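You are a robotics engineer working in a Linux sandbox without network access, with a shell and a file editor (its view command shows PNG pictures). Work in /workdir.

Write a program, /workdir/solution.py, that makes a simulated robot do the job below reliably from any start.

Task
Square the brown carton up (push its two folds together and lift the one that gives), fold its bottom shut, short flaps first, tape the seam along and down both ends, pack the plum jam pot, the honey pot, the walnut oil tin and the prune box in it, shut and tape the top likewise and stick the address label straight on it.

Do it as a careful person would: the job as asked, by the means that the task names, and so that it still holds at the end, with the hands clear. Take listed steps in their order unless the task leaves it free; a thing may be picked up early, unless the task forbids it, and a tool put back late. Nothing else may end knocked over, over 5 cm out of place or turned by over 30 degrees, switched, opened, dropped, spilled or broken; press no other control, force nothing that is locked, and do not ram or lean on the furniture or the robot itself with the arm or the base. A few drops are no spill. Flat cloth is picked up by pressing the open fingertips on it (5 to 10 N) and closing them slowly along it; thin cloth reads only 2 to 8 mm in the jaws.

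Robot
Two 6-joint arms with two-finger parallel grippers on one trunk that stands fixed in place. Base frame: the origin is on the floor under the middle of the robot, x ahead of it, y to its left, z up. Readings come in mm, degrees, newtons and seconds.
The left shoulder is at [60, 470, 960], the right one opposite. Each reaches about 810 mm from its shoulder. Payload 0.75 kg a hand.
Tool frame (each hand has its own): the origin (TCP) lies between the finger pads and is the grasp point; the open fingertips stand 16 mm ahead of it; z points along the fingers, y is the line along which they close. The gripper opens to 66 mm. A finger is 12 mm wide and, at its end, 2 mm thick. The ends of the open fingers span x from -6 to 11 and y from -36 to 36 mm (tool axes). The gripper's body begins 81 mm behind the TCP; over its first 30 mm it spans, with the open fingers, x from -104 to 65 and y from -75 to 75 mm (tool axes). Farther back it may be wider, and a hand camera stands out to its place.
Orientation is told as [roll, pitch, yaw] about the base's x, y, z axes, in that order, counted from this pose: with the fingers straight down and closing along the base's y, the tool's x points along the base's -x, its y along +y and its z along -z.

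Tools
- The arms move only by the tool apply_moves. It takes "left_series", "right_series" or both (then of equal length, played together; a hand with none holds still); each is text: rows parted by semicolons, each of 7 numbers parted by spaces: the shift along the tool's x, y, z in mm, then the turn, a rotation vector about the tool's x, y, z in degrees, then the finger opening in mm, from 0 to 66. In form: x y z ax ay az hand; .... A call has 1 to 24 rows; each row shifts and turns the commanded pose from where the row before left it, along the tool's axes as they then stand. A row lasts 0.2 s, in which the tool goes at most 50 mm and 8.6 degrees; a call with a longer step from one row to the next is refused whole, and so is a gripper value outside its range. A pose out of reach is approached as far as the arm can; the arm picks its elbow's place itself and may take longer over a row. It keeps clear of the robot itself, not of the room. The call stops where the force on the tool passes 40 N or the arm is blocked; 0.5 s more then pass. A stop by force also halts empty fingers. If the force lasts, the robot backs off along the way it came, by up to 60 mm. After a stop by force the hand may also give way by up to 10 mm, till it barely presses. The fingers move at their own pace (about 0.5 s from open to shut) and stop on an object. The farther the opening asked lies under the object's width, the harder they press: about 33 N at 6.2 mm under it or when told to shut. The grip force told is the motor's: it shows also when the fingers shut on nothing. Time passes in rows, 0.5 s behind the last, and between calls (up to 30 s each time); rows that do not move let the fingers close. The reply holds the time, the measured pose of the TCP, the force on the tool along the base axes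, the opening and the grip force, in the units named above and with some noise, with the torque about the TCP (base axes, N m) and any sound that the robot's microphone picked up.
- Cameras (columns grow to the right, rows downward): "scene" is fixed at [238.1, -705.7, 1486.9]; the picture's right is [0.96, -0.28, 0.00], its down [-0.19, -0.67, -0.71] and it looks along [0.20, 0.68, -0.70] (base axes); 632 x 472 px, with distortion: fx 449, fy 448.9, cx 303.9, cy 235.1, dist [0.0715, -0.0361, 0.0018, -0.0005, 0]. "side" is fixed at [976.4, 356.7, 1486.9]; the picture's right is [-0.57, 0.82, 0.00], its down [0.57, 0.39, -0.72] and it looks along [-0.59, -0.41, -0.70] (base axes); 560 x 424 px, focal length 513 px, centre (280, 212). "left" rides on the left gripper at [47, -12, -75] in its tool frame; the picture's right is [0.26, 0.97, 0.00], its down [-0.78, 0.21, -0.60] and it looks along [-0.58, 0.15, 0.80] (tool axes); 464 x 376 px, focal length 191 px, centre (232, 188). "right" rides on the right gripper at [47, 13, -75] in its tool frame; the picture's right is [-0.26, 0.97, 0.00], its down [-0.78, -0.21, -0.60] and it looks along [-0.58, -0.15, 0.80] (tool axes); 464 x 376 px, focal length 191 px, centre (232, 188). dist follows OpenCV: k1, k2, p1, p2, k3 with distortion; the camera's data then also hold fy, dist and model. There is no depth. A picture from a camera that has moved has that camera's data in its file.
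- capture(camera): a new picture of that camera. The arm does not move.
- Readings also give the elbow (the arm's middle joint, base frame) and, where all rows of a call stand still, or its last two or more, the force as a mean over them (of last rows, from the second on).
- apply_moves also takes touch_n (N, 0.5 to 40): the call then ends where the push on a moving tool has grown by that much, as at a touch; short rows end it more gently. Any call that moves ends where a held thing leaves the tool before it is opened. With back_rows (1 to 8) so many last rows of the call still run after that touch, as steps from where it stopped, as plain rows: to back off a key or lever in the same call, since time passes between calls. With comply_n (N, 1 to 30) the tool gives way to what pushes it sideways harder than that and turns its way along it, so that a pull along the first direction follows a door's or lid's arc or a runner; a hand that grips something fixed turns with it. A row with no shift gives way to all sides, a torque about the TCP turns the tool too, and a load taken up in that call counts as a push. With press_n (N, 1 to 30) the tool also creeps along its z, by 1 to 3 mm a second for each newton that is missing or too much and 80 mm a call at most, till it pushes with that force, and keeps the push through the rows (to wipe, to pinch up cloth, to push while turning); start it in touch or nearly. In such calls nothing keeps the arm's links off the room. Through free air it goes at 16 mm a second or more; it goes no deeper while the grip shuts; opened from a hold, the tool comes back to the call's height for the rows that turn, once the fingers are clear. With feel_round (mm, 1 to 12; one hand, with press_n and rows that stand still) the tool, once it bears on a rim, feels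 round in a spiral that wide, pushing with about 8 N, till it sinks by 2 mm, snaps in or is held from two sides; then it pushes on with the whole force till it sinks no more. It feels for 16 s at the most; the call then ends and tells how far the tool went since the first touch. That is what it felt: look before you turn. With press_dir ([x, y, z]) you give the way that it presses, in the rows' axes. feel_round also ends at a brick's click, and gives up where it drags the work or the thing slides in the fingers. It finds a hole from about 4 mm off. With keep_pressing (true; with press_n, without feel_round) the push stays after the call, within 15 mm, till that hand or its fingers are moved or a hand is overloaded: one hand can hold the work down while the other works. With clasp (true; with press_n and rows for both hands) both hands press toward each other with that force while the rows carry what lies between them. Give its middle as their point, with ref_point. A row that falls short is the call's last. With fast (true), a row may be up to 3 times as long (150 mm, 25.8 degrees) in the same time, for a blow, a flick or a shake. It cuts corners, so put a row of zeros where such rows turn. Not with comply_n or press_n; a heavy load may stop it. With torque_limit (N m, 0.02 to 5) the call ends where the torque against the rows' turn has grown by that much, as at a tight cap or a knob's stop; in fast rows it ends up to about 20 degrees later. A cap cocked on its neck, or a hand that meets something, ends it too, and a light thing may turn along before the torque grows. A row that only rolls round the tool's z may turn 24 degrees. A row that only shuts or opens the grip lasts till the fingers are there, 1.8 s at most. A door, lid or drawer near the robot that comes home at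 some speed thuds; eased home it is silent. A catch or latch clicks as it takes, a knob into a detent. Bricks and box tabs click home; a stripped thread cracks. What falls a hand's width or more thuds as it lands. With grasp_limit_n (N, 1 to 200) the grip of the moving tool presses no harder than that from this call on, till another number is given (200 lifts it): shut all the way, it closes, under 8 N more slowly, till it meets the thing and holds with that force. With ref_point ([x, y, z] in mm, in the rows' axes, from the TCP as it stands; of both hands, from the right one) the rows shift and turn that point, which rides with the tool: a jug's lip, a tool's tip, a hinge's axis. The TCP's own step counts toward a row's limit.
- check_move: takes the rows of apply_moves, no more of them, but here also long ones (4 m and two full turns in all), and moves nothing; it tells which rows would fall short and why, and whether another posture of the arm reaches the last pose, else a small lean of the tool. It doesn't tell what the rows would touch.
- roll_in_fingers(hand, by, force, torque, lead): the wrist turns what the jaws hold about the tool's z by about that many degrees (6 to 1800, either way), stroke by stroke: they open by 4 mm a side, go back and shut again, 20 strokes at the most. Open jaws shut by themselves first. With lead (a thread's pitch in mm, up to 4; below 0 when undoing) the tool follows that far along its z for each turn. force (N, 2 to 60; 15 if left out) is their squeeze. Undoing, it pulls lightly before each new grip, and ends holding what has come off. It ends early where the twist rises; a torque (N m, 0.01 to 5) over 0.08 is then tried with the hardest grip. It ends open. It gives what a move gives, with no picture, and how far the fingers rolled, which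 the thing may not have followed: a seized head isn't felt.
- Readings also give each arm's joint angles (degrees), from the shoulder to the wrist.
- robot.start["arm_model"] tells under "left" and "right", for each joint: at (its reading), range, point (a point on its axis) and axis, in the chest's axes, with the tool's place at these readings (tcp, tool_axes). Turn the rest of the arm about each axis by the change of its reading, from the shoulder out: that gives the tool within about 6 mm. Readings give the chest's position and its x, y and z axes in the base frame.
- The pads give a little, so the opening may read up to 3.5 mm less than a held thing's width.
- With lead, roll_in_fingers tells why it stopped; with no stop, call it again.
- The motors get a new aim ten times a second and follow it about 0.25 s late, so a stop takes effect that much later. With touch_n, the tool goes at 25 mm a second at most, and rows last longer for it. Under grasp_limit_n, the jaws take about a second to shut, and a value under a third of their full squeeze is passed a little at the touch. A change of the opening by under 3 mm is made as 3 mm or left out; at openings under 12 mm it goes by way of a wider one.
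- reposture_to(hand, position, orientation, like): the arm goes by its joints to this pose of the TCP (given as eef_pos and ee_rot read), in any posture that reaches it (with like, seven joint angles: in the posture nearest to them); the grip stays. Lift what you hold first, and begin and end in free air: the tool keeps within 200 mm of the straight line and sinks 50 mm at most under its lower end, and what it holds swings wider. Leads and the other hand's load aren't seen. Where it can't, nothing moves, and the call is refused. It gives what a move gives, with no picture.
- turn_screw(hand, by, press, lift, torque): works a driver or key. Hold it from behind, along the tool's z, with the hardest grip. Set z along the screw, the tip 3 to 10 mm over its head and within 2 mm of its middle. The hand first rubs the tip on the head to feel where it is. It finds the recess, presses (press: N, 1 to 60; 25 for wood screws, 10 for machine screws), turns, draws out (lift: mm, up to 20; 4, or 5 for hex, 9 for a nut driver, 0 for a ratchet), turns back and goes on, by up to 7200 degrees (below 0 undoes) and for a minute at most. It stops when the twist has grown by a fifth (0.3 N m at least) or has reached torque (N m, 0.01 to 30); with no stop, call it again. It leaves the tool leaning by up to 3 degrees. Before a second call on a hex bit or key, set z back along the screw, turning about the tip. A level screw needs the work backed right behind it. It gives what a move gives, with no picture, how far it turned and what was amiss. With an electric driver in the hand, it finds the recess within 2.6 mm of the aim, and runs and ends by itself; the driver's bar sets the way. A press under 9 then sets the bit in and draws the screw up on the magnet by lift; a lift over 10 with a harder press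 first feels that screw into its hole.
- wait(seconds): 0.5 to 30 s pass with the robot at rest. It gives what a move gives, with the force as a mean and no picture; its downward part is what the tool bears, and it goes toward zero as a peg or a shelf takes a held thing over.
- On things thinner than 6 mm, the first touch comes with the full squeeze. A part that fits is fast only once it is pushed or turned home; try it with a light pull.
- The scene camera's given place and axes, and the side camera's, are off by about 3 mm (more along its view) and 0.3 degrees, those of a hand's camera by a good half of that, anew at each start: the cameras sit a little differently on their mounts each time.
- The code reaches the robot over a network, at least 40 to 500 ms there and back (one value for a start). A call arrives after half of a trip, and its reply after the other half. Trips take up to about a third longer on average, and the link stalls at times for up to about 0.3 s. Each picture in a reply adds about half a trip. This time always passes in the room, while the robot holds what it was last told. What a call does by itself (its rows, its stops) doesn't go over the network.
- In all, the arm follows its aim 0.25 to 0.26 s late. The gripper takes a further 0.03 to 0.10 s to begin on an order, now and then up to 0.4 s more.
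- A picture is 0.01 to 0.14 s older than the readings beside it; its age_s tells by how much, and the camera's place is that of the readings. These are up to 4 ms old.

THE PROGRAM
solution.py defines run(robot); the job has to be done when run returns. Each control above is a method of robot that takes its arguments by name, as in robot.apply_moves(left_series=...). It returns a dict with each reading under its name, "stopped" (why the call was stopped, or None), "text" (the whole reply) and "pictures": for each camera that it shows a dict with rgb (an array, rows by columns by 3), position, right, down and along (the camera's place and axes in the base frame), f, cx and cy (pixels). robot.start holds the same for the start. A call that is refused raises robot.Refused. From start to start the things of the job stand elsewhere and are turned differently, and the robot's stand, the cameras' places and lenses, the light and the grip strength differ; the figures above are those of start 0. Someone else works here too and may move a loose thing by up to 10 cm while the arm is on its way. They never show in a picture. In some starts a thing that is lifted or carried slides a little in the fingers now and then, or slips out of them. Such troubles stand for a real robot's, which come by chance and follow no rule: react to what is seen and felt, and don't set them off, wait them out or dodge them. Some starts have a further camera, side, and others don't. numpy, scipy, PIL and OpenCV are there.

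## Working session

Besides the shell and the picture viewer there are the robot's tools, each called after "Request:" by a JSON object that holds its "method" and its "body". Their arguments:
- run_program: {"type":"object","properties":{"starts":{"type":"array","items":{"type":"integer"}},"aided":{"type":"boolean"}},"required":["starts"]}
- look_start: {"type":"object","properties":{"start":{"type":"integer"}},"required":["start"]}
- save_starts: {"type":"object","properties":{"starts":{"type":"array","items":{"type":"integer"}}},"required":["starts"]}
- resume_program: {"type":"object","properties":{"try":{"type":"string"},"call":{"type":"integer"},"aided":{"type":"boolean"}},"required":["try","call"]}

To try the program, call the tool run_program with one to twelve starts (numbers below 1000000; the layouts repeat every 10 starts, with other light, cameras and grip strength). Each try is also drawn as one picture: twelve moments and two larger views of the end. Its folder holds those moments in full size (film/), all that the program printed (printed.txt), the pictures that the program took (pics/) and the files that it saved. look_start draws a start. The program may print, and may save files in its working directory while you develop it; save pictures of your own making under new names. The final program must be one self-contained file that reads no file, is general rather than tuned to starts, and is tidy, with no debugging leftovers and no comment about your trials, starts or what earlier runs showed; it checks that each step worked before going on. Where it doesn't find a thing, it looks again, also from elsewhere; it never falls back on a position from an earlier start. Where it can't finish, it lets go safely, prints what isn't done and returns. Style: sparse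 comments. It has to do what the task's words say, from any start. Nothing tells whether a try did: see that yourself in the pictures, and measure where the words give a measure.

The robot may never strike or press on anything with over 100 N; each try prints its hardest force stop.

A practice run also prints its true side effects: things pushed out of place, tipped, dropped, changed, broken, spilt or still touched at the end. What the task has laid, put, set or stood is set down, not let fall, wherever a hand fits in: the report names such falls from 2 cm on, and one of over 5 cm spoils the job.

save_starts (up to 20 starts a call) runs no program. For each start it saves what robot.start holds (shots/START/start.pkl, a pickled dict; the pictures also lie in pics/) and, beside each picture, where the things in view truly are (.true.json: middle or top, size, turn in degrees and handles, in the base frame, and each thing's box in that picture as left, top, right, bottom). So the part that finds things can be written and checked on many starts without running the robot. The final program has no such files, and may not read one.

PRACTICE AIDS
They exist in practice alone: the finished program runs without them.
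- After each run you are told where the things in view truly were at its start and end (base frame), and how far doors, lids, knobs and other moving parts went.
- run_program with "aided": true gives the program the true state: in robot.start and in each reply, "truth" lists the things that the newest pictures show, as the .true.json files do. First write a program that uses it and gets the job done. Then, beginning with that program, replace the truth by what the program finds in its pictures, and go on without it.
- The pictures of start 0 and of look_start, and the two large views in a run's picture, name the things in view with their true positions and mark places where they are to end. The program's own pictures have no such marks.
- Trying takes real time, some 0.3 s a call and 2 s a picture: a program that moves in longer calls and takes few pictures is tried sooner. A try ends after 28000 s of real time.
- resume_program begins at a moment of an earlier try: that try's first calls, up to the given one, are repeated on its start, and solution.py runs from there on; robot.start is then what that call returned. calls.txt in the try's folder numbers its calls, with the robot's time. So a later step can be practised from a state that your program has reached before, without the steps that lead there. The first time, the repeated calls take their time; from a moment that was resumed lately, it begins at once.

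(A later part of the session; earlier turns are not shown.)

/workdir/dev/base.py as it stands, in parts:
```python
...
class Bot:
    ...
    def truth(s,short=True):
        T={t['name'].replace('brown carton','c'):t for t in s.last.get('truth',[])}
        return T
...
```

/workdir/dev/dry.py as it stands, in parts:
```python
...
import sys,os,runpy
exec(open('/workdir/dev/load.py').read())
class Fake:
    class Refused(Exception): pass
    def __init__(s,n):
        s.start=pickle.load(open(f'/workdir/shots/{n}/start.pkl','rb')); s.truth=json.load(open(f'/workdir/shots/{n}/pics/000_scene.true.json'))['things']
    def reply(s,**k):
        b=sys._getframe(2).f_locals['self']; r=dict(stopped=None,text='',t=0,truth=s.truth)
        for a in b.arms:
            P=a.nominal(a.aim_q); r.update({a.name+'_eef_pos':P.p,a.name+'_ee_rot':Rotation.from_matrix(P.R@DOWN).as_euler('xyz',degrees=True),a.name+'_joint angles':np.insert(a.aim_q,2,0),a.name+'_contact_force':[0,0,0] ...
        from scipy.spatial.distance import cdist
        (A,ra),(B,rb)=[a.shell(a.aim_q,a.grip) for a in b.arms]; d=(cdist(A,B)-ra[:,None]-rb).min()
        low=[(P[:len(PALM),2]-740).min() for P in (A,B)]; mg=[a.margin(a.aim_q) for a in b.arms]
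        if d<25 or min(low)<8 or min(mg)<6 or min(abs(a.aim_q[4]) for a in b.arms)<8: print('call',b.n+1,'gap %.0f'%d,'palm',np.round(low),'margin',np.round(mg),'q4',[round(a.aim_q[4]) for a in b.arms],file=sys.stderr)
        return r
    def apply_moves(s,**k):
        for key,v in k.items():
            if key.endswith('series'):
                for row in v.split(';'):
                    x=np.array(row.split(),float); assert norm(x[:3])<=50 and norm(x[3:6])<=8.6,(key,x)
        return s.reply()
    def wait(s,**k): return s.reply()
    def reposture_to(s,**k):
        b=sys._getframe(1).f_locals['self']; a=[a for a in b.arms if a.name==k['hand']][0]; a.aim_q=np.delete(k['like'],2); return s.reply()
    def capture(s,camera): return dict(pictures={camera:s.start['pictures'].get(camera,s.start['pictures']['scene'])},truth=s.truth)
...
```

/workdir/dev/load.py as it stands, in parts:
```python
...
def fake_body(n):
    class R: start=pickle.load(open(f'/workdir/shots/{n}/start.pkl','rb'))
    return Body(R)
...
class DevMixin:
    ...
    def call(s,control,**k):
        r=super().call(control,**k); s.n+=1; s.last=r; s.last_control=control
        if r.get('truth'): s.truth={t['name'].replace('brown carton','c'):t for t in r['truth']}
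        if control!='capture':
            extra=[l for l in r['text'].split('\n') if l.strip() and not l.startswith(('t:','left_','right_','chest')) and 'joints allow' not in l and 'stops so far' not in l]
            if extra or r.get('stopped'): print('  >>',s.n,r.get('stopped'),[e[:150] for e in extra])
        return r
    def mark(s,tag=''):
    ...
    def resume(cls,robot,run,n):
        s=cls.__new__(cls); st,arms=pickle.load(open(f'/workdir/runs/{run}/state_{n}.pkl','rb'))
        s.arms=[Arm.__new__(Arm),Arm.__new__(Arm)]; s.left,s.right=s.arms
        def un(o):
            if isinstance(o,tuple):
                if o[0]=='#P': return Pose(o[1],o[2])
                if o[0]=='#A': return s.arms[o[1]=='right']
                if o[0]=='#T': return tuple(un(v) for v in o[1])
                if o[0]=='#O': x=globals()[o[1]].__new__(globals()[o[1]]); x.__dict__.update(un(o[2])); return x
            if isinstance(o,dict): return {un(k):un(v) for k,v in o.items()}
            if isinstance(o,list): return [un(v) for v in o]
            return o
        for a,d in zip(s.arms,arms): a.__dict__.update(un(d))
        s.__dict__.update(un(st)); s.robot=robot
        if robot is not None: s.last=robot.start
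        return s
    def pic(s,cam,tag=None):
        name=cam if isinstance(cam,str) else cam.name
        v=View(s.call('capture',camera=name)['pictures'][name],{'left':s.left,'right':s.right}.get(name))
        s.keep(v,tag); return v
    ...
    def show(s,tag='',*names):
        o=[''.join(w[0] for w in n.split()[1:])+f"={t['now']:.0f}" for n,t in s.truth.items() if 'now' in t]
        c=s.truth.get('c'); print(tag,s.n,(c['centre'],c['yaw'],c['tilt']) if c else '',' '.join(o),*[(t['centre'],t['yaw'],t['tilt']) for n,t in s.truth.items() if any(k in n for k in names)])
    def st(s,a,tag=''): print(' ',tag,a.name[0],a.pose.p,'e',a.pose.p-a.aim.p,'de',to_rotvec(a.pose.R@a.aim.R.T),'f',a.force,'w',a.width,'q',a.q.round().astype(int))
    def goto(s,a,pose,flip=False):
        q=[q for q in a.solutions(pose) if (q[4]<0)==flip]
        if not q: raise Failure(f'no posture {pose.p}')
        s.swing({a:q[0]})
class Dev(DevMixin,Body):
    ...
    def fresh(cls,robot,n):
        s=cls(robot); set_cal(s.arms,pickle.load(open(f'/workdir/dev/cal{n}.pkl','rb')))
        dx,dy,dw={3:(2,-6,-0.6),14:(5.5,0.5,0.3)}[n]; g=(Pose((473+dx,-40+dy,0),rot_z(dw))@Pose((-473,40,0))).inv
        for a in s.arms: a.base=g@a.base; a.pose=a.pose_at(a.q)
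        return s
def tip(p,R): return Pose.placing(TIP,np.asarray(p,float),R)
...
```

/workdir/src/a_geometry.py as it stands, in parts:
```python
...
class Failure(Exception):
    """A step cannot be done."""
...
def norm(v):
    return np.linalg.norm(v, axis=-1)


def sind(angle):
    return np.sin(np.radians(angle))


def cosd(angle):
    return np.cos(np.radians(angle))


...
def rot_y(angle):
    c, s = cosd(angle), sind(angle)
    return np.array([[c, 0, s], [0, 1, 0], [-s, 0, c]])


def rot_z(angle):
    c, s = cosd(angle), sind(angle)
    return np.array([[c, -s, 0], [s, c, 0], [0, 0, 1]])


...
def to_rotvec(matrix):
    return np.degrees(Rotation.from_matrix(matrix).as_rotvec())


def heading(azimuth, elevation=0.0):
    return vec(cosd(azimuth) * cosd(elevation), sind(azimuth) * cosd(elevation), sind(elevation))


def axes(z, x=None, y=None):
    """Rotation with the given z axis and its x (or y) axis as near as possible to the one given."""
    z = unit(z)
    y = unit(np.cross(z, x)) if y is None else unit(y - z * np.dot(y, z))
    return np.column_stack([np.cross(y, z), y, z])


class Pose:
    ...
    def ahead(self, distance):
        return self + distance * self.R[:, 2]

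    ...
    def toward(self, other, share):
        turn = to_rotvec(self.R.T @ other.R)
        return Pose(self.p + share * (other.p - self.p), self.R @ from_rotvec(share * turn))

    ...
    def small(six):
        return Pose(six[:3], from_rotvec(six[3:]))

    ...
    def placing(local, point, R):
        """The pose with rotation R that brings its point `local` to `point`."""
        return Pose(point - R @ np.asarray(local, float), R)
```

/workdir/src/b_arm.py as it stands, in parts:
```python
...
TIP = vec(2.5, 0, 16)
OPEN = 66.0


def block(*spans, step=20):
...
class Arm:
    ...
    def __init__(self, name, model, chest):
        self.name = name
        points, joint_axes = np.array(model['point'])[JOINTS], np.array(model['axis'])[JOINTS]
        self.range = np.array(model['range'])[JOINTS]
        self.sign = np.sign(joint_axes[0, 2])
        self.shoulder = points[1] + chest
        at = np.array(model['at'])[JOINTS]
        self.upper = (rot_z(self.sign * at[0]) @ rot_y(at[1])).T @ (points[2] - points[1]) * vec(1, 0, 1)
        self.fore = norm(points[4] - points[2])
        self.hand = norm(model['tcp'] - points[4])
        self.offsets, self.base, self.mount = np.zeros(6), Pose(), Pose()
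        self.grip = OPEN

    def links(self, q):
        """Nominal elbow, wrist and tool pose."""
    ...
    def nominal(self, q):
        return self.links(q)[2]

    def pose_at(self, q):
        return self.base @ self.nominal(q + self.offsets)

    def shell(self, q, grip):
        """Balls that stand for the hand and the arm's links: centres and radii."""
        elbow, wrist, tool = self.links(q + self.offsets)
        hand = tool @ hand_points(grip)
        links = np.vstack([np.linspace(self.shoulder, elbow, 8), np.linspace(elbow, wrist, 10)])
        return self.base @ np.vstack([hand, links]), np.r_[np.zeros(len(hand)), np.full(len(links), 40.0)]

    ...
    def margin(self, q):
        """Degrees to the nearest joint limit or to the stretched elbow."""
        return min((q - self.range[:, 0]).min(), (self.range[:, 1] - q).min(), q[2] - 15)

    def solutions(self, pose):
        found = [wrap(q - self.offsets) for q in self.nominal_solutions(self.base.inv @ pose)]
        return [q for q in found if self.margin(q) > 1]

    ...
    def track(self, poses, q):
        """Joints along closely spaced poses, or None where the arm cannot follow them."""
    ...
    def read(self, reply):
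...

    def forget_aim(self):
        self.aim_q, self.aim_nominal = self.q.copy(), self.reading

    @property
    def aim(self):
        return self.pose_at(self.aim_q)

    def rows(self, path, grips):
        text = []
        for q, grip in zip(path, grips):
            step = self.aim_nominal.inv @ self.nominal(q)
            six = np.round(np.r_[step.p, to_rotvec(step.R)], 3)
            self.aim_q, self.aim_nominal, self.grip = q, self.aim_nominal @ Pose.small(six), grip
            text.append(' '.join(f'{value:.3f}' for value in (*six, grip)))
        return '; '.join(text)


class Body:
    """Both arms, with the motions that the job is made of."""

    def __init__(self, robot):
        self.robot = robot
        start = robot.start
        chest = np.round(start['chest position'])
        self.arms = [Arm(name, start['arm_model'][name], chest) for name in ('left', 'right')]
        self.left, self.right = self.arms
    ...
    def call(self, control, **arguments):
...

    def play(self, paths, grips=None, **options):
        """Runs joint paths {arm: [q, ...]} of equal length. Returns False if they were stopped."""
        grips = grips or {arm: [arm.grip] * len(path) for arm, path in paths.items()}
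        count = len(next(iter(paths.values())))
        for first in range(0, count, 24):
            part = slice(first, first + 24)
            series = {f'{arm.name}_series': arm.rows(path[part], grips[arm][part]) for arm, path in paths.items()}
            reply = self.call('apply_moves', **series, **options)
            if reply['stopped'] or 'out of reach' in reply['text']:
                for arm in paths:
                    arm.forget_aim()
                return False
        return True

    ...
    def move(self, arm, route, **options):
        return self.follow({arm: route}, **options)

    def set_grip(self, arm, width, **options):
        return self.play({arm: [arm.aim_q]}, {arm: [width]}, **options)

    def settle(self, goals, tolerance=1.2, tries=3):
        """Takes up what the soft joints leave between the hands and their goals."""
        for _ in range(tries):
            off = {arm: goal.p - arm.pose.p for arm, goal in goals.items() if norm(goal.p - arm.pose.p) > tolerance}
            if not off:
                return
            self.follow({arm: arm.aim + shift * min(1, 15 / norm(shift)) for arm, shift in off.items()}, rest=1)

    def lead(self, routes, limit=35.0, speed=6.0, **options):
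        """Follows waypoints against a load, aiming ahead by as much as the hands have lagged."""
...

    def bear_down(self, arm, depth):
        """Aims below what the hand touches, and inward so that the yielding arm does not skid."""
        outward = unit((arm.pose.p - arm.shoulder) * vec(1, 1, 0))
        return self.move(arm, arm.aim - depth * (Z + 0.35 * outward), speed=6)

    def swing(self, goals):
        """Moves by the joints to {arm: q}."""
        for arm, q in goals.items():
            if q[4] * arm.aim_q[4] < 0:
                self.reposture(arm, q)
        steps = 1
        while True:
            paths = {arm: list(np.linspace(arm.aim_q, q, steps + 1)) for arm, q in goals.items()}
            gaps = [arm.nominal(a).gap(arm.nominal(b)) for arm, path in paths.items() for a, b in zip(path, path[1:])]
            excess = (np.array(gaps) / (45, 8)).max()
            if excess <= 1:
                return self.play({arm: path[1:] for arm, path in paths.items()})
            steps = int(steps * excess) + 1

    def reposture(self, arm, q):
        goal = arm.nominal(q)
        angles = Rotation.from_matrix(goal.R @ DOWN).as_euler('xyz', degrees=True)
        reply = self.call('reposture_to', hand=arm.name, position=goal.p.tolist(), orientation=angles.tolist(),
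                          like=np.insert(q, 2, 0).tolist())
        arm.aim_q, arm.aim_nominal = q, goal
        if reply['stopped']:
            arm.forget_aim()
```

Request:
{"method": "run_program", "body": {"starts": [3], "aided": true}}

```text
start 3: the program ran to its end; ended at 96 s after 78 calls; force stops 1, the hardest at 40 N; side effects: none; picture: runs/021_start3/film.png
truly, at the start (base frame, mm): brown carton middle [473.0, 35.0, 742.0], turned -90.0 degrees; plum jam pot middle [407.0, 255.0, 771.0], turned -152.0 degrees; brown carton inside top [428.0, 35.0, 818.0], turned -90.0 degrees; honey pot middle [384.0, 364.0, 771.0], turned 133.0 degrees; walnut oil tin middle [505.0, 248.0, 770.0], turned 145.0 degrees; prune box middle [498.0, 345.0, 760.0], turned 54.0 degrees; address label middle [410.0, -340.0, 815.0], turned -90.0 degrees; brown carton back bottom flap middle [384.0, -115.0, 751.0], turned to 0.0 degrees (shut 90.0, open 0.0); brown carton left bottom flap middle [388.0, 70.0, 748.0], turned to 0.0 degrees (shut 90.0, open 0.0); brown carton right bottom flap middle [388.0, -150.0, 744.0], turned to -0.0 degrees (shut 90.0, open 0.0); brown carton front bottom flap middle [384.0, 35.0, 742.0], turned to 0.0 degrees (shut 90.0, open 0.0); brown carton left wall middle [473.0, 70.0, 748.0], turned to 2.0 degrees (shut 90.0, open 0.0); brown carton back wall middle [473.0, -115.0, 751.0], turned to 178.0 degrees (shut 90.0, open 0.0); brown carton right wall middle [473.0, -150.0, 744.0], turned to 2.0 degrees (shut 90.0, open 0.0); brown carton left top flap middle [558.0, 70.0, 748.0], turned to 0.0 degrees (shut 90.0, open 0.0); red tape gun middle [677.0, 211.0, 769.0], turned -90.0 degrees
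truly, at the end (base frame, mm): brown carton middle [456.0, 37.0, 742.0], turned -75.0 degrees; plum jam pot middle [407.0, 255.0, 771.0], turned -152.0 degrees; brown carton inside top [413.0, 25.0, 818.0], turned -75.0 degrees; honey pot middle [384.0, 364.0, 771.0], turned 133.0 degrees; walnut oil tin middle [505.0, 248.0, 770.0], turned 145.0 degrees; prune box middle [498.0, 345.0, 760.0], turned 54.0 degrees; address label middle [410.0, -340.0, 815.0], turned -90.0 degrees; brown carton front bottom flap middle [371.0, 13.0, 742.0], turned to -0.0 degrees (shut 90.0, open 0.0); brown carton left bottom flap middle [365.0, 48.0, 748.0], turned to 0.4 degrees (shut 90.0, open 0.0); brown carton back bottom flap middle [411.0, -131.0, 761.0], turned to -14.8 degrees (shut 90.0, open 0.0); brown carton left wall middle [447.0, 71.0, 748.0], turned to 2.0 degrees (shut 90.0, open 0.0); brown carton right bottom flap middle [423.0, -164.0, 744.0], turned to 0.0 degrees (shut 90.0, open 0.0); brown carton back wall middle [496.0, -108.0, 751.0], turned to 178.0 degrees (shut 90.0, open 0.0); brown carton right wall middle [505.0, -142.0, 744.0], turned to 2.0 degrees (shut 90.0, open 0.0); brown carton front top flap middle [542.0, 60.0, 742.0], turned to 0.1 degrees (shut 90.0, open 0.0); brown carton left top flap middle [529.0, 93.0, 748.0], turned to 0.0 degrees (shut 90.0, open 0.0)
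truly, parts that move: brown carton back bottom flap turns from 90 (shut) to 0 (open) degrees: 0 at the start, -37.6 to 0 on the way, -14.8 at the end; brown carton left bottom flap turns from 90 (shut) to 0 (open) degrees: 0 at the start, 0 to 0.5 on the way, 0.4 at the end; brown carton right bottom flap turns from 90 (shut) to 0 (open) degrees: -0 at the start, -0.1 to -0 on the way, 0 at the end; brown carton front bottom flap turns from 90 (shut) to 0 (open) degrees: 0 at the start, -0.1 to 0.1 on the way, -0 at the end; brown carton left wall turns from 90 (shut) to 0 (open) degrees: 2 at the start, 2 to 2 on the way, 2 at the end; brown carton back wall turns from 90 (shut) to 0 (open) degrees: 178 at the start, 178 to 178 on the way, 178 at the end; brown carton right wall turns from 90 (shut) to 0 (open) degrees: 2 at the start, 2 to 2 on the way, 2 at the end; brown carton left top flap turns from 90 (shut) to 0 (open) degrees: 0 at the start, 0 to 0 on the way, 0 at the end
[477.0, 30.0, 742.0], -90.0, 0) bw=178 lw=2 ftf=0 fbf=0 rw=2 btf=0 bbf=0 ltf=0 lbf=0
[ 334.6 -101.2  742.5]
[351.9 -98.8 746.2]
[ 400.5 -168.9  785.8] [ 4.6  6.  -7.3]
   r [ 414.2 -172.2  820.7] e [ -4.   -1.7 -14. ] de [-1.3  1.1  0.2] f [ 4.6  6.  -7.3] w 66.0 q [ 52  24 120  92 -30  40]
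a45 23 ([462.0, 29.0, 742.0], -72.0, 0) bbf=-15 rbf=0 bw=178 lw=2 ftf=0 btf=0 rw=2 fbf=0 ltf=0
   r [ 395.5 -171.3  810.2] e [-0.8 -0.8 -2.6] de [-0.1  0.4 -0.4] f [1.3 0.8 3.9] w 0.0 q [ 55  25 123  86 -32  50]
grip 25 ([462.0, 29.0, 742.0], -72.0, 0) bbf=-15 rbf=0 bw=178 lw=2 ftf=0 btf=0 rw=2 fbf=0 ltf=0
MARK grip 26
   r [ 414.7 -167.2  813.2] e [-4.  -1.  -4.1] de [-0.5  0.5 -0.1] f [-3.4 -2.7  4.2] w 0.0 q [ 43  27 104 172 -37 -40]
a78 32 ([462.0, 30.0, 742.0], -72.0, 0) bbf=-15 rbf=0 bw=178 lw=2 ftf=0 btf=0 rw=2 fbf=0 ltf=0
   r [ 389.6 -167.7  798.4] e [-1.6 -0.3 -6.5] de [-0.7  0.6 -0.1] f [ 3.7  4.9 -2.1] w 0.0 q [ 55  26 121  96 -28  41]
a50 36 ([462.0, 30.0, 742.0], -72.0, 0) bbf=-15 rbf=0 bw=178 lw=2 ftf=0 btf=0 rw=2 fbf=0 ltf=0
unheld 38 ([451.0, 38.0, 742.0], -73.0, 0) bbf=-15 rbf=0 bw=178 rw=2 lw=2 btf=0 ftf=0 fbf=0 ltf=0
MARK unheld 39
  >> 48 stopped in row 5 (left hand): the force on the tool passed its limit at 40 N (the readings are from after the stop); the commanded pose is now the measured one ['stopped in row 5 (left hand): the force on the tool passed its limit at 40 N (the readings are from after the stop); the commanded pose is now the mea']
[387.  -42.6 754.4]
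   l [375.3 -40.4 765.4] e [0. 0. 0.] de [0. 0. 0.] f [0.5 4.3 2.3] w 0.0 q [ 73  57  74 -81  51 120]
pin 49 ([465.0, 27.0, 742.0], -71.0, 0) fbf=-0 bbf=-14 lbf=0 rbf=0 lw=2 bw=178 rw=2 ftf=0
MARK pin 50
   r [ 390.7 -114.5  908.4] e [ -1.5  -2.4 -15.4] de [-1.4  0.9 -0.2] f [-0.8 -2.8 -4.1] w 0.0 q [ 59  17 106 131 -42   3]
t50 57 ([465.0, 27.0, 742.0], -71.0, 0) fbf=-0 lbf=0 bbf=-14 lw=2 rbf=0 bw=178 rw=2 ftf=0 ltf=0
   r [389.5  47.2 926.4] e [  0.8  -1.3 -10. ] de [-1.   0.3 -0.3] f [ -5.9 -15.8  -0.9] w 0.0 q [ 68  42  60 141 -62  -8]
[387.  -42.4 754.5]
t116 66 ([465.0, 27.0, 742.0], -71.0, 0) fbf=-0 lbf=0 bbf=-14 lw=2 rbf=0 bw=178 rw=2 ftf=0 ltf=0
   r [388.7 -19.1 940.5] e [ -3.1   3.5 -21.6] de [-1.9  1.1 -0.1] f [ 7.4 15.2 -2.7] w 0.0 q [ 65  29  80 140 -56  -6]
t90 71 ([465.0, 27.0, 742.0], -71.0, 0) fbf=-0 lbf=0 bbf=-14 lw=2 rbf=0 bw=178 rw=2 ftf=0 ltf=0
MARK t90 72
free 77 ([456.0, 37.0, 742.0], -75.0, 0) fbf=-0 lbf=0 bbf=-15 lw=2 rbf=0 bw=178 rw=2 ftf=0 ltf=0
MARK free 78
```

```bash
cd /workdir; python - <<'E'
s=open('dev/load.py').read()
s=s.replace("        if control!='capture':\n","        if control!='capture':\n            pickle.dump((s.n,r['t'],bool(r.get('stopped')),[(a.q,a.aim_q,a.force,np.array(r.get(a.name+'_torque',[0,0,0])),a.width) for a in s.arms]),open('log.pkl','ab'))\n")
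s=s.replace("[e[:150] for e in extra])","[e[:110] for e in extra if not e.startswith('stopped')])").replace("print('  >>',s.n,r.get('stopped'),","print('  >>',s.n,str(r.get('stopped'))[:70],")
open('dev/load.py','w').write(s)
E
cat > solution.py <<'E'
exec(open('/workdir/dev/load.py').read())
def run(robot):
    b=Dev.fresh(robot,3); L=b.left; R=b.right
    def snap(t,cam='side'): b.pic(cam); b.show(t)
    RL=axes(heading(-70,-48),x=Z); hold=vec(490,-62,752)
    def RS(f,a=0): return rot_y(f)@rot_z(a)@axes(X,x=Y)
    def low(g): return vec(2.5,-g/2-1,16)
    def sp(x,z,y=-92,g=66): return Pose.placing(low(g),vec(x,y,z),RS(38))
    RL=axes(heading(-70,-50),x=-Z)
    b.goto(R,sp(320,860)); b.goto(L,tip(hold+80*Z,RL)); b.move(L,(tip(hold+15*Z,RL),0)); b.move(L,tip(hold-2*Z,RL),speed=5); P0=L.aim
    for k in range(4): b.bear_down(L,7)
    snap('hold'); b.st(L)
    b.move(R,sp(330,760),speed=15); b.move(R,sp(335,744),speed=5,rest=1); b.settle({R:sp(335,744)}); print(R.pose@low(66))
    b.move(R,R.aim+20*X,speed=4,rest=2); print(R.pose@low(66))
    cx=b.truth['c']['centre'][0]-50.5; dy=b.truth['c']['centre'][1]-35
    def arc(a,r,g=66,y=-92,f=38,t=0): return Pose.placing(low(g),vec(cx-r*cosd(a),y+dy,748+r*sind(a)),RS(f,t))
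    b.lead({R:[arc(4,68),arc(10,63),arc(18,56),arc(26,50),arc(34,47),arc(40,46,f=40),arc(40,46,f=40)]}); print(R.pose@low(66),R.force); snap('a40',R)
    P=R.aim
    b.move(R,[(P@Pose((0,-k*8,0)),66-16*k) for k in (1,2,3)]+[(P@Pose((0,-31,0)),0)],speed=4,rest=3); b.st(R); snap('grip',R); b.mark('grip')
    def flap(a,th=2,r=46,y=-92,t=0): return tip(vec(cx-r*cosd(a),y+dy+150*(1-cosd(th)),746+150*sind(th)+r*sind(a)),RS(a,t))
    b.lead({R:[flap(a) for a in (50,60,70,80,85,85)]}); b.st(R); snap('a85')
    b.lead({R:[flap(a) for a in (70,55,55)]}); snap('a55')
    b.set_grip(R,40); b.move(R,R.aim.ahead(-55),speed=10)
    b.move(L,P0,speed=8); b.move(L,P0+100*Z,speed=15); snap('unheld'); b.mark('unheld')
E
python dev/dry.py 2>&1 | tail
```

```text
    ~~~~~~~~~~~~~~~~~~~~~~~~~~~~~~~~~~~~~~~~~~~~~^^^^^^^^^^^^^^^^^^^^^^^^^^^^^^^^^^^^^^^^^^^^^^^^^^
  File "/workdir/solution.py", line 21, in run
    b.lead({R:[flap(a) for a in (50,60,70,80,85,85)]}); b.st(R); snap('a85')
    ~~~~~~^^^^^^^^^^^^^^^^^^^^^^^^^^^^^^^^^^^^^^^^^^^^
  File "/workdir/src/b_arm.py", line 201, in lead
    if not self.follow({arm: goal + lag[arm] for arm, goal in zip(routes, goals)}, speed=speed, **options):
           ~~~~~~~~~~~^^^^^^^^^^^^^^^^^^^^^^^^^^^^^^^^^^^^^^^^^^^^^^^^^^^^^^^^^^^^^^^^^^^^^^^^^^^^^^^^^^^^
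  File "/workdir/src/b_arm.py", line 174, in follow
    raise Failure(f'the {arm.name} hand cannot reach {np.round(goal.p)}')
<run_path>.Failure: the right hand cannot reach [391. -94. 805.]
```

```bash
cd /workdir; cat >> dev/load.py <<'E'
def dense(poses,speed=20,turn=6):
    out=[poses[0]]
    for a,c in zip(poses,poses[1:]):
        n=max(1,int(np.ceil((np.array(a.gap(c))/(speed,turn)).max()))); out+=[a.toward(c,k/n) for k in range(1,n+1)]
    return out
def rate(a,poses):
    o=[]
    for q in a.solutions(poses[0]):
        p=a.track(dense(poses),q)
        if p is not None: o.append((round(min(a.margin(x) for x in p)),round(min(abs(x[4]) for x in p)),bool(q[4]<0),p))
    return o
def gap(a,qa,ga,c,qc,gc):
    from scipy.spatial.distance import cdist
    (A,ra),(B,rb)=a.shell(qa,ga),c.shell(qc,gc); return (cdist(A,B)-ra[:,None]-rb).min()
E
python - <<'E'
exec(open('/workdir/dev/load.py').read())
b=fake_body(3); L,R=b.arms
for hx,az,el,xx in [(500,-70,-50,-Z),(500,-70,-50,Z),(500,-55,-45,X),(500,-55,-45,-X),(500,-70,-45,X),(500,-70,-45,-X)]:
  H=tip(vec(hx,-62,752),axes(heading(az,el),x=xx)); sl=L.solutions(H)
  if not sl: print('no',az,el); continue
  ql=sl[0]
  for sx in (Y,-Y):
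    for t in (-15,0):
        ps=[tip(vec(422-46*cosd(a),-92,751+46*sind(a)),rot_y(a)@rot_z(t*min(1,(a-38)/5))@axes(X,x=sx)) for a in (38,43,60,85)]
        print(hx,az,el,xx,'Lm',round(L.margin(ql)),round((H@PALM)[:,2].min()-740),sx[1],t,[(m,s,f,round(min(gap(L,ql,0,R,q,0) for q in p))) for m,s,f,p in rate(R,ps)])
E
```

```text
500 -70 -50 [-0. -0. -1.] Lm 8 37 1.0 -15 [(8, 47, True, 3)]
500 -70 -50 [-0. -0. -1.] Lm 8 37 1.0 0 []
500 -70 -50 [-0. -0. -1.] Lm 8 37 -1.0 -15 [(19, 48, False, -21)]
500 -70 -50 [-0. -0. -1.] Lm 8 37 -1.0 0 [(29, 40, False, 6)]
500 -70 -50 [0. 0. 1.] Lm 9 25 1.0 -15 [(8, 47, True, 8)]
500 -70 -50 [0. 0. 1.] Lm 9 25 1.0 0 []
500 -70 -50 [0. 0. 1.] Lm 9 25 -1.0 -15 [(19, 48, False, -20)]
500 -70 -50 [0. 0. 1.] Lm 9 25 -1.0 0 [(29, 40, False, 12)]
500 -55 -45 [1. 0. 0.] Lm 12 19 1.0 -15 [(8, 47, True, 1)]
500 -55 -45 [1. 0. 0.] Lm 12 19 1.0 0 []
500 -55 -45 [1. 0. 0.] Lm 12 19 -1.0 -15 [(19, 48, False, -27)]
500 -55 -45 [1. 0. 0.] Lm 12 19 -1.0 0 [(29, 40, False, 2)]
500 -55 -45 [-1. -0. -0.] Lm 12 21 1.0 -15 [(8, 47, True, 5)]
500 -55 -45 [-1. -0. -0.] Lm 12 21 1.0 0 []
500 -55 -45 [-1. -0. -0.] Lm 12 21 -1.0 -15 [(19, 48, False, -26)]
500 -55 -45 [-1. -0. -0.] Lm 12 21 -1.0 0 [(29, 40, False, 3)]
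500 -70 -45 [1. 0. 0.] Lm 8 19 1.0 -15 [(8, 47, True, 4)]
500 -70 -45 [1. 0. 0.] Lm 8 19 1.0 0 []
500 -70 -45 [1. 0. 0.] Lm 8 19 -1.0 -15 [(19, 48, False, -10)]
500 -70 -45 [1. 0. 0.] Lm 8 19 -1.0 0 [(29, 40, False, 13)]
500 -70 -45 [-1. -0. -0.] Lm 9 20 1.0 -15 [(8, 47, True, 5)]
500 -70 -45 [-1. -0. -0.] Lm 9 20 1.0 0 []
500 -70 -45 [-1. -0. -0.] Lm 9 20 -1.0 -15 [(19, 48, False, -8)]
500 -70 -45 [-1. -0. -0.] Lm 9 20 -1.0 0 [(29, 40, False, 18)]
```

```bash
cd /workdir; cat > solution.py <<'E'
exec(open('/workdir/dev/load.py').read())
def run(robot):
    b=Dev.fresh(robot,3); L=b.left; R=b.right
    def snap(t,cam='side'): b.pic(cam); b.show(t)
    hold=vec(482,-62,752)
    def RS(f,a=0): return rot_y(f)@rot_z(a)@axes(X,x=-Y)
    def low(g): return vec(2.5,g/2+1,16)
    def sp(x,z,y=-92,g=66): return Pose.placing(low(g),vec(x,y,z),RS(38))
    RL=axes(heading(-75,-50),x=Z)
    b.goto(R,sp(320,860)); b.goto(L,tip(hold+80*Z,RL)); b.move(L,(tip(hold+15*Z,RL),0)); b.move(L,tip(hold-2*Z,RL),speed=5); P0=L.aim
    for k in range(4): b.bear_down(L,7)
    snap('hold'); b.st(L)
    b.move(R,sp(330,760),speed=15); b.move(R,sp(335,744),speed=5,rest=1); b.settle({R:sp(335,744)}); print(R.pose@low(66))
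    b.move(R,R.aim+20*X,speed=4,rest=2); print(R.pose@low(66))
    cx=b.truth['c']['centre'][0]-50.5; dy=b.truth['c']['centre'][1]-35
    def arc(a,r,g=66,y=-92,f=38,t=0): return Pose.placing(low(g),vec(cx-r*cosd(a),y+dy,748+r*sind(a)),RS(f,t))
    b.lead({R:[arc(4,68),arc(10,63),arc(18,56),arc(26,50),arc(34,47),arc(38,46),arc(38,46)]}); print(R.pose@low(66),R.force); snap('a40',R)
    P=R.aim
    b.move(R,[(P@Pose((0,k*8,0)),66-16*k) for k in (1,2,3)]+[(P@Pose((0,31,0)),0)],speed=4,rest=3); b.st(R); snap('grip',R); b.mark('grip')
    b.move(L,P0,speed=8); b.move(L,P0+vec(0,0,25),speed=10); b.move(L,P0+vec(-20,170,120)); snap('unheld')
    cx=b.truth['c']['centre'][0]-50.5; dy=b.truth['c']['centre'][1]-35
    def flap(a,th=2,r=46,y=-92,t=0): return tip(vec(cx-r*cosd(a),y+dy+150*(1-cosd(th)),746+150*sind(th)+r*sind(a)),RS(a,t))
    b.lead({R:[flap(a) for a in (50,60,70,80,90,95,95)]}); b.st(R); snap('a95')
    b.lead({R:[flap(a) for a in (80,65,62)]}); snap('a62')
    b.set_grip(R,40); b.move(R,R.aim.ahead(-55),speed=10); snap('free'); b.mark('free')
E
python dev/dry.py 2>&1 | tail
```

```text
call 13 gap 45 palm [-5. 36.] margin [ 7. 31.] q4 [31, 48]
call 14 gap 47 palm [-5. 42.] margin [ 7. 32.] q4 [31, 48]
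call 15 gap 49 palm [-5. 48.] margin [ 7. 33.] q4 [31, 47]
call 16 gap 44 palm [-5. 53.] margin [ 7. 33.] q4 [31, 47]
call 17 gap 40 palm [-5. 57.] margin [ 7. 33.] q4 [31, 46]
call 18 gap 39 palm [-5. 59.] margin [ 7. 34.] q4 [31, 46]
call 19 gap 39 palm [-5. 59.] margin [ 7. 34.] q4 [31, 46]
call 21 gap 42 palm [-5. 35.] margin [ 7. 31.] q4 [31, 47]
call 23 gap 42 palm [-5. 35.] margin [ 7. 31.] q4 [31, 47]
dry ok
```

Request:
{"method": "run_program", "body": {"starts": [3], "aided": true}}

```text
start 3: the program ran to its end; ended at 55 s after 46 calls; force stops 0; side effects: none; picture: runs/022_start3/film.png
truly, at the start (base frame, mm): brown carton middle [473.0, 35.0, 742.0], turned -90.0 degrees; plum jam pot middle [407.0, 255.0, 771.0], turned -152.0 degrees; brown carton inside top [428.0, 35.0, 818.0], turned -90.0 degrees; honey pot middle [384.0, 364.0, 771.0], turned 133.0 degrees; walnut oil tin middle [505.0, 248.0, 770.0], turned 145.0 degrees; prune box middle [498.0, 345.0, 760.0], turned 54.0 degrees; address label middle [410.0, -340.0, 815.0], turned -90.0 degrees; brown carton back bottom flap middle [384.0, -115.0, 751.0], turned to 0.0 degrees (shut 90.0, open 0.0); brown carton left bottom flap middle [388.0, 70.0, 748.0], turned to 0.0 degrees (shut 90.0, open 0.0); brown carton right bottom flap middle [388.0, -150.0, 744.0], turned to -0.0 degrees (shut 90.0, open 0.0); brown carton front bottom flap middle [384.0, 35.0, 742.0], turned to 0.0 degrees (shut 90.0, open 0.0); brown carton left wall middle [473.0, 70.0, 748.0], turned to 2.0 degrees (shut 90.0, open 0.0); brown carton back wall middle [473.0, -115.0, 751.0], turned to 178.0 degrees (shut 90.0, open 0.0); brown carton right wall middle [473.0, -150.0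, 744.0], turned to 2.0 degrees (shut 90.0, open 0.0); brown carton left top flap middle [558.0, 70.0, 748.0], turned to 0.0 degrees (shut 90.0, open 0.0); red tape gun middle [677.0, 211.0, 769.0], turned -90.0 degrees
truly, at the end (base frame, mm): brown carton middle [510.0, 40.0, 742.0], turned -89.0 degrees; plum jam pot middle [407.0, 255.0, 771.0], turned -152.0 degrees; brown carton inside top [465.0, 39.0, 818.0], turned -89.0 degrees; honey pot middle [384.0, 364.0, 771.0], turned 133.0 degrees; walnut oil tin middle [505.0, 248.0, 770.0], turned 145.0 degrees; prune box middle [498.0, 345.0, 760.0], turned 54.0 degrees; address label middle [410.0, -340.0, 815.0], turned -90.0 degrees; brown carton back bottom flap middle [433.0, -112.0, 776.0], turned to -40.9 degrees (shut 90.0, open 0.0); brown carton right bottom flap middle [429.0, -147.0, 744.0], turned to 0.1 degrees (shut 90.0, open 0.0); brown carton left bottom flap middle [424.0, 73.0, 748.0], turned to 0.0 degrees (shut 90.0, open 0.0); brown carton left wall middle [509.0, 75.0, 748.0], turned to 2.0 degrees (shut 90.0, open 0.0); brown carton back wall middle [513.0, -110.0, 751.0], turned to 178.0 degrees (shut 90.0, open 0.0); brown carton front bottom flap middle [421.0, 38.0, 742.0], turned to 0.1 degrees (shut 90.0, open 0.0); brown carton right wall middle [514.0, -146.0, 744.0], turned to 2.0 degrees (shut 90.0, open 0.0); brown carton left top flap middle [594.0, 77.0, 749.0], turned to -0.7 degrees (shut 90.0, open 0.0); brown carton front top flap middle [598.0, 41.0, 742.0], turned to -0.0 degrees (shut 90.0, open 0.0)
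truly, parts that move: brown carton back bottom flap turns from 90 (shut) to 0 (open) degrees: 0 at the start, -80.4 to 0 on the way, -40.9 at the end; brown carton left bottom flap turns from 90 (shut) to 0 (open) degrees: 0 at the start, 0 to 0 on the way, 0 at the end; brown carton right bottom flap turns from 90 (shut) to 0 (open) degrees: -0 at the start, -0 to 0.1 on the way, 0.1 at the end; brown carton front bottom flap turns from 90 (shut) to 0 (open) degrees: 0 at the start, 0 to 0.1 on the way, 0.1 at the end; brown carton left wall turns from 90 (shut) to 0 (open) degrees: 2 at the start, 2 to 2.4 on the way, 2 at the end; brown carton back wall turns from 90 (shut) to 0 (open) degrees: 178 at the start, 177.6 to 178 on the way, 178 at the end; brown carton right wall turns from 90 (shut) to 0 (open) degrees: 2 at the start, 2 to 2.4 on the way, 2 at the end; brown carton left top flap turns from 90 (shut) to 0 (open) degrees: 0 at the start, -1.4 to 0 on the way, -0.7 at the end
hold 9 ([477.0, 30.0, 742.0], -90.0, 0) bw=178 rw=2 btf=0 bbf=0 lw=2 ftf=0 fbf=0 rtf=-0 rbf=-0
   l [483.  -52.7 764.7] e [ 10.3 -10.1  32.1] de [-2.  -1.9 -0. ] f [ 2.8 -1.8 19.2] w 0.0 q [ 46  61  56  37  32 120]
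[335.2 -92.3 743. ]
[352.6 -91.3 744.6]
[392.8 -98.3 777.9] [ -2.4   5.6 -12.5]
a40 23 ([483.0, 39.0, 742.0], -83.0, 0) bbf=-29 bw=178 rbf=-0 rw=2 btf=-0 lw=2 ftf=1 fbf=0 rtf=0
   r [392.2 -97.4 804.6] e [-7.6  3.7 -2.1] de [-1.5  0.9  1.8] f [-2.7  0.7 -0.3] w 3.1 q [ 65  36 106 -80  45  39]
grip 25 ([481.0, 38.0, 744.0], -82.0, 2) bbf=-40 bw=178 rbf=-0 rw=2 btf=-2 lw=2 ftf=2 fbf=0 rtf=2
MARK grip 26
unheld 30 ([494.0, 35.0, 752.0], -84.0, 5) bbf=-33 rbf=-0 bw=178 lw=2 lbf=0 fbf=0 rw=2 ltf=-1 ftf=2
   r [452.5 -85.  823.3] e [ 5.4 15.6 34.1] de [ 2.8 -2.7  2.1] f [ 6.8  7.6 28.2] w 4.8 q [ 43  48  60   4  71 -48]
a95 38 ([504.0, 44.0, 745.0], -86.0, 2) bbf=-80 bw=178 rbf=0 rw=2 lw=2 lbf=0 fbf=0 btf=-1 rtf=1
a62 42 ([510.0, 39.0, 745.0], -89.0, 2) bbf=-48 rbf=0 bw=178 rw=2 lbf=0 fbf=0 lw=2 ltf=-1 btf=-1
free 45 ([510.0, 40.0, 742.0], -89.0, 0) bbf=-41 rbf=0 lbf=0 lw=2 bw=178 fbf=0 rw=2 ltf=-1 ftf=-0
MARK free 46
```

```bash
cd /workdir; cat >> dev/load.py <<'E'
def read_log(run):
    o=[]; f=open(_g.glob(f'/workdir/runs/{run}*/log.pkl')[0],'rb')
    while True:
        try: o.append(pickle.load(f))
        except EOFError: return o
def jac(a,q):
    P=a.nominal(q); J=[]
    for e in np.eye(6):
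        Q=a.nominal(q+0.01*e); J.append(np.r_[(Q.p-P.p)/1000/np.radians(0.01),to_rotvec(Q.R@P.R.T)/0.01])
    return np.array(J).T
E
python - <<'E'
exec(open('/workdir/dev/load.py').read())
b=fake_body(3); lg=read_log('022')
np.set_printoptions(precision=2)
for k,a in enumerate(b.arms):
    D=[];T=[]
    for n,t,st,arms in lg:
        q,aim,f,tq,w=arms[k]; D.append(q-aim); T.append(jac(a,q).T@np.r_[f,tq])
    D=np.array(D);T=np.array(T)
    for j in range(6):
        A=np.c_[D[:,j],np.ones(len(D))]; c=np.linalg.lstsq(A,T[:,j],rcond=None)[0]
        print(a.name,j,'k Nm/deg',c,'res',(A@c-T[:,j]).std().round(2),'range',D[:,j].min().round(2),D[:,j].max().round(2))
    if k==1:
        for i in range(0,len(D),2): print(lg[i][0],D[i],T[i])
E
```

```text
left 0 k Nm/deg [ 1.11 -0.35] res 0.66 range -1.66 0.18
left 1 k Nm/deg [ 4.5  -3.49] res 1.42 range -1.85 1.52
left 2 k Nm/deg [4.49 1.94] res 1.2 range -2.08 0.21
left 3 k Nm/deg [0.16 0.51] res 0.42 range -1.15 0.13
left 4 k Nm/deg [ 1.8  -1.78] res 1.05 range -0.32 1.09
left 5 k Nm/deg [-0.09 -0.02] res 0.04 range -0.51 1.3
right 0 k Nm/deg [1.05 0.3 ] res 0.83 range -0.15 2.76
right 1 k Nm/deg [ 3.73 -0.74] res 1.81 range -2.67 1.71
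right 2 k Nm/deg [4.65 0.81] res 1.42 range -1.84 0.71
right 3 k Nm/deg [ 0.83 -0.19] res 0.42 range -0.88 1.48
right 4 k Nm/deg [ 0.59 -0.65] res 1.47 range -0.45 0.66
right 5 k Nm/deg [0.14 0.03] res 0.09 range -2.49 0.51
1 [-0.11  0.91 -0.97  0.41  0.66 -0.11] [ 1.49  1.16 -1.91 -0.36 -1.58  0.07]
3 [-0.11  0.81 -0.77  0.31  0.56 -0.11] [ 0.81  0.5  -1.72 -0.34 -1.07  0.13]
5 [-0.11  0.81 -0.77  0.31  0.56 -0.11] [ 0.94  0.97 -1.11 -0.11 -1.02  0.09]
7 [-0.11  0.71 -0.77  0.31  0.56 -0.11] [ 0.89  0.92 -1.03 -0.13 -0.99  0.05]
10 [ 0.21 -0.33 -0.04  0.23  0.5  -0.38] [-1.25 -1.09  1.63  0.57  1.65  0.06]
12 [ 0.06 -0.55  0.02  0.5   0.31 -0.73] [-1.   -1.29  1.55  0.56  1.64  0.05]
14 [-0.15 -0.33  0.07  0.14  0.1  -0.42] [-0.59 -0.25  1.81  0.46  0.91 -0.1 ]
16 [ 0.63  1.14 -0.74  0.44  0.15 -0.22] [ 2.35  3.14 -1.7  -0.45 -2.3   0.01]
18 [ 2.36  1.66  0.22  1.07 -0.13 -0.07] [ 2.84  6.13  3.94  1.5  -1.72 -0.03]
20 [ 2.76  1.49  0.71  1.39 -0.01 -0.71] [ 3.32  6.32  4.4   1.62 -1.57 -0.08]
22 [ 1.98  1.66  0.13  1.22 -0.19 -0.78] [ 2.84  5.61  1.99  0.83 -2.2  -0.07]
26 [ 0.84 -0.11  0.25  0.99 -0.43 -2.39] [ 1.21  0.62  0.76  0.22 -0.36 -0.27]
28 [ 1.04 -0.11  0.25  0.39 -0.33 -1.39] [ 1.1   0.2   1.3   0.34 -0.35 -0.21]
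31 [ 0.24 -0.24  0.35 -0.62  0.64 -0.45] [ 0.04 -0.91  0.9  -0.16  1.23 -0.14]
33 [ 0.46 -0.74  0.02 -0.31  0.19 -0.98] [-0.13 -0.97  2.51 -0.41  1.99 -0.25]
35 [ 0.83 -2.04 -0.04 -0.44 -0.45 -1.17] [ 0.76 -7.71 -2.03 -0.61  1.52 -0.24]
37 [ 0.76 -2.67 -1.84  0.17  0.66 -1.35] [  0.58 -16.6  -10.8    0.02  -1.8   -0.22]
40 [ 0.56 -0.23 -1.38  0.37  0.18 -0.92] [ 1.62 -4.87 -5.77 -0.72 -2.33  0.02]
43 [ 0.12 -0.36 -0.32  0.04 -0.18  0.05] [ 0.51 -2.38 -2.75 -0.24 -1.08  0.11]
46 [-0.08  0.97 -0.1  -0.2  -0.27  0.41] [ 0.7   1.7  -2.22 -0.21 -2.12 -0.03]
```

```bash
cd /workdir; python - <<'E'
s=open('src/b_arm.py').read()
s=s.replace("OPEN = 66.0\n","OPEN = 66.0\nSTIFFNESS = vec(1.1, 4.6, 4.3, 0.8, 1.5, 0.15)  # N m per degree\n",1)
s=s.replace("        self.grip = OPEN\n\n    def links","        self.grip, self.push, self.push_at = OPEN, np.zeros(3), TIP\n\n    def links")
a=s.index("    def forget_aim(self):"); b_=s.index("class Body:")
s=s[:a]+'''    def forget_aim(self):
        self.aim_q, self.sent, self.push = self.q.copy(), self.reading, np.zeros(3)

    @property
    def aim(self):
        return self.pose_at(self.aim_q)

    def strain(self, q, push):
        """How far the soft joints must be aimed beyond q for the hand to push with this force."""
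        if not push.any():
            return 0
        point = self.pose_at(q) @ self.push_at
        return vec(*[(self.pose_at(q + 0.1 * step) @ self.push_at - point) @ push for step in np.eye(6)]) / 1.745 / STIFFNESS

    def rows(self, steps):
        text = []
        for self.aim_q, self.grip, self.push in steps:
            step = self.sent.inv @ self.nominal(self.aim_q + self.strain(self.aim_q, self.push))
            six = np.round(np.r_[step.p, to_rotvec(step.R)], 3)
            self.sent = self.sent @ Pose.small(six)
            text.append(' '.join(f'{value:.3f}' for value in (*six, self.grip)))
        return '; '.join(text)


'''+s[b_:]
a=s.index("    def play(self"); b_=s.index("    def settle(self")
s=s[:a]+'''    def play(self, paths, **options):
        """Runs paths {arm: [(joints, grip, push), ...]} of equal length. Returns False if they were stopped."""
        for first in range(0, len(next(iter(paths.values()))), 24):
            series = {f'{arm.name}_series': arm.rows(path[first:first + 24]) for arm, path in paths.items()}
            reply = self.call('apply_moves', **series, **options)
            if reply['stopped'] or 'out of reach' in reply['text']:
                for arm in paths:
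                    arm.forget_aim()
                return False
        return True

    def follow(self, routes, speed=30.0, turn=6.0, rest=0, **options):
        """Straight moves of all arms in step through waypoints: poses, (pose, grip) or (pose, grip, push)."""
        routes = {arm: route if isinstance(route, list) else [route] for arm, route in routes.items()}
        paths = {arm: [(arm.aim_q, arm.grip, arm.push)] for arm in routes}
        for waypoints in zip(*routes.values()):
            legs, steps = {}, 1
            for arm, waypoint in zip(routes, waypoints):
                q, *held = paths[arm][-1]
                goal, *given = waypoint if isinstance(waypoint, tuple) else (waypoint,)
                grip, push = given + held[len(given):]
                legs[arm] = arm.pose_at(q), goal, grip, push
                distance, angle = arm.pose_at(q).gap(goal)
                steps = max(steps, int(np.ceil(max(distance / speed, angle / turn, norm(push - held[1]) / 2.5) - 1e-3)))
            shares = np.arange(1, steps + 1) / steps
            for arm, (start, goal, grip, push) in legs.items():
                q, _, pushed = paths[arm][-1]
                path = arm.track([start.toward(goal, share) for share in shares], q)
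                if path is None:
                    raise Failure(f'the {arm.name} hand cannot reach {np.round(goal.p)}')
                paths[arm] += [(q, grip, pushed + share * (push - pushed)) for q, share in zip(path, shares)]
        return self.play({arm: path[1:] + path[-1:] * rest for arm, path in paths.items()}, **options)

    def move(self, arm, route, **options):
        return self.follow({arm: route}, **options)

    def set_grip(self, arm, width, **options):
        return self.play({arm: [(arm.aim_q, width, arm.push)]}, **options)

    def press(self, pushes, **options):
        return self.follow({arm: (arm.aim, arm.grip, vec(*push)) for arm, push in pushes.items()}, **options)

'''+s[b_:]
a=s.index("    def bear_down(self"); b_=s.index("    def swing(self")
s=s[:a]+s[b_:]
s=s.replace("return self.play({arm: path[1:] for arm, path in paths.items()})","return self.play({arm: [(q, arm.grip, arm.push) for q in path[1:]] for arm, path in paths.items()})")
s=s.replace("arm.aim_q, arm.aim_nominal = q, goal","arm.aim_q, arm.sent = q, goal")
open('src/b_arm.py','w').write(s)
s=open('dev/load.py').read()
s=s.replace("        s.__dict__.update(un(st)); s.robot=robot\n","        s.__dict__.update(un(st)); s.robot=robot\n        for a in s.arms:\n            if not hasattr(a,'sent'): a.sent=a.aim_nominal; a.push=np.zeros(3); a.push_at=TIP\n")
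open('dev/load.py','w').write(s)
s=open('dev/dry.py').read()
s=s.replace("class Fake:","class Fake:\n    dry=True")
open('dev/dry.py','w').write(s)
E
cat > solution.py <<'E'
exec(open('/workdir/dev/load.py').read())
def run(robot):
    b=Dev.resume(robot,'022_start3',46); L=b.left; R=b.right
    def snap(t,cam='side'): b.pic(cam); b.show(t)
    def RS(f,a=0): return rot_y(f)@rot_z(a)@axes(X,x=-Y)
    def K():
        c=b.truth['c']; return Pose(vec(*c['centre'][:2],742),rot_z(c['yaw']+90))@Pose((-50.5,0,0))
    def flap(k,a,th=2,r=42,y=-200,t=0): return k@tip(vec(-r*cosd(a),y+150*(1-cosd(th)),3.7+150*sind(th)+r*sind(a)),RS(a,t))
    k=K(); G=flap(k,41)
    b.move(R,(G.ahead(-55),30)); b.move(R,G,speed=10); b.settle({R:G}); b.set_grip(R,0); b.st(R); snap('grip')
    k=Pose((405,30,742))
    b.move(R,flap(k,41),speed=10); b.settle({R:flap(k,41)}); snap('dragged')
    b.move(R,flap(k,90),turn=4); b.settle({R:flap(k,90)}); b.st(R); snap('90')
    b.call('wait',seconds=20); b.st(R); snap('90w')
    b.move(R,flap(k,55),turn=4); b.set_grip(R,30); b.call('wait',seconds=1); snap('rel'); b.call('wait',seconds=20); snap('relw')
    k=K(); G=flap(k,52); b.move(R,G); b.set_grip(R,0)
    RP=axes(heading(-8,-41),x=Y); RP=axes(heading(-8,-41),x=-Y); pin=k@vec(-50,-65,2)
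    b.goto(L,tip(pin+vec(-70,60,110),RP)); b.move(L,tip(pin+vec(-40,10,30),RP),speed=15);  b.move(L,tip(pin+vec(0,0,6),RP),speed=8); b.settle({L:tip(pin+vec(0,0,6),RP)}); b.move(L,L.aim-6*Z,speed=4); b.press({L:-15*Z},rest=1); print(L.pose@TIP,pin); b.st(L); snap('pin'); b.mark('pin')
    b.lead({R:[flap(k,52,t) for t in (6,12,20,30,40,50)]},limit=25); b.st(R); snap('t50')
    b.lead({R:[flap(k,52,t) for t in (60,70,80,90,100,110,116,116)]}); b.st(R); print(L.pose@TIP); snap('t116'); b.mark('t116')
    b.move(R,[flap(k,52,t) for t in (105,95,90,80)],speed=8); b.st(R); snap('t80')
    b.set_grip(R,40); b.move(R,R.aim.ahead(-60),speed=10); snap('free'); b.mark('free')
E
python dev/dry.py 2>&1 | tail -20
```

```text
call 74 gap 13 palm [ 5. 79.] margin [16. 44.] q4 [49, 33]
call 75 gap 22 palm [ 5. 95.] margin [16. 46.] q4 [49, 34]
call 76 gap 36 palm [  5. 115.] margin [16. 48.] q4 [49, 36]
call 77 gap 54 palm [  5. 139.] margin [16. 50.] q4 [49, 40]
call 78 gap 64 palm [  5. 160.] margin [16. 51.] q4 [49, 43]
call 79 gap 61 palm [  5. 178.] margin [16. 50.] q4 [49, 47]
call 81 gap 62 palm [  5. 193.] margin [16. 48.] q4 [49, 51]
call 82 gap 58 palm [  5. 204.] margin [16. 46.] q4 [49, 55]
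call 83 gap 55 palm [  5. 211.] margin [16. 42.] q4 [49, 59]
call 84 gap 48 palm [  5. 214.] margin [16. 38.] q4 [49, 62]
call 85 gap 42 palm [  5. 211.] margin [16. 32.] q4 [49, 66]
call 86 gap 39 palm [  5. 204.] margin [16. 26.] q4 [49, 69]
call 87 gap 37 palm [  5. 198.] margin [16. 22.] q4 [49, 71]
call 88 gap 37 palm [  5. 198.] margin [16. 22.] q4 [49, 71]
call 90 gap 37 palm [  5. 198.] margin [16. 22.] q4 [49, 71]
call 91 gap 55 palm [  5. 211.] margin [16. 42.] q4 [49, 59]
call 93 gap 54 palm [  5. 211.] margin [16. 42.] q4 [49, 59]
call 94 gap 62 palm [  5. 259.] margin [16. 47.] q4 [49, 66]
call 96 gap 62 palm [  5. 259.] margin [16. 47.] q4 [49, 66]
dry ok
```

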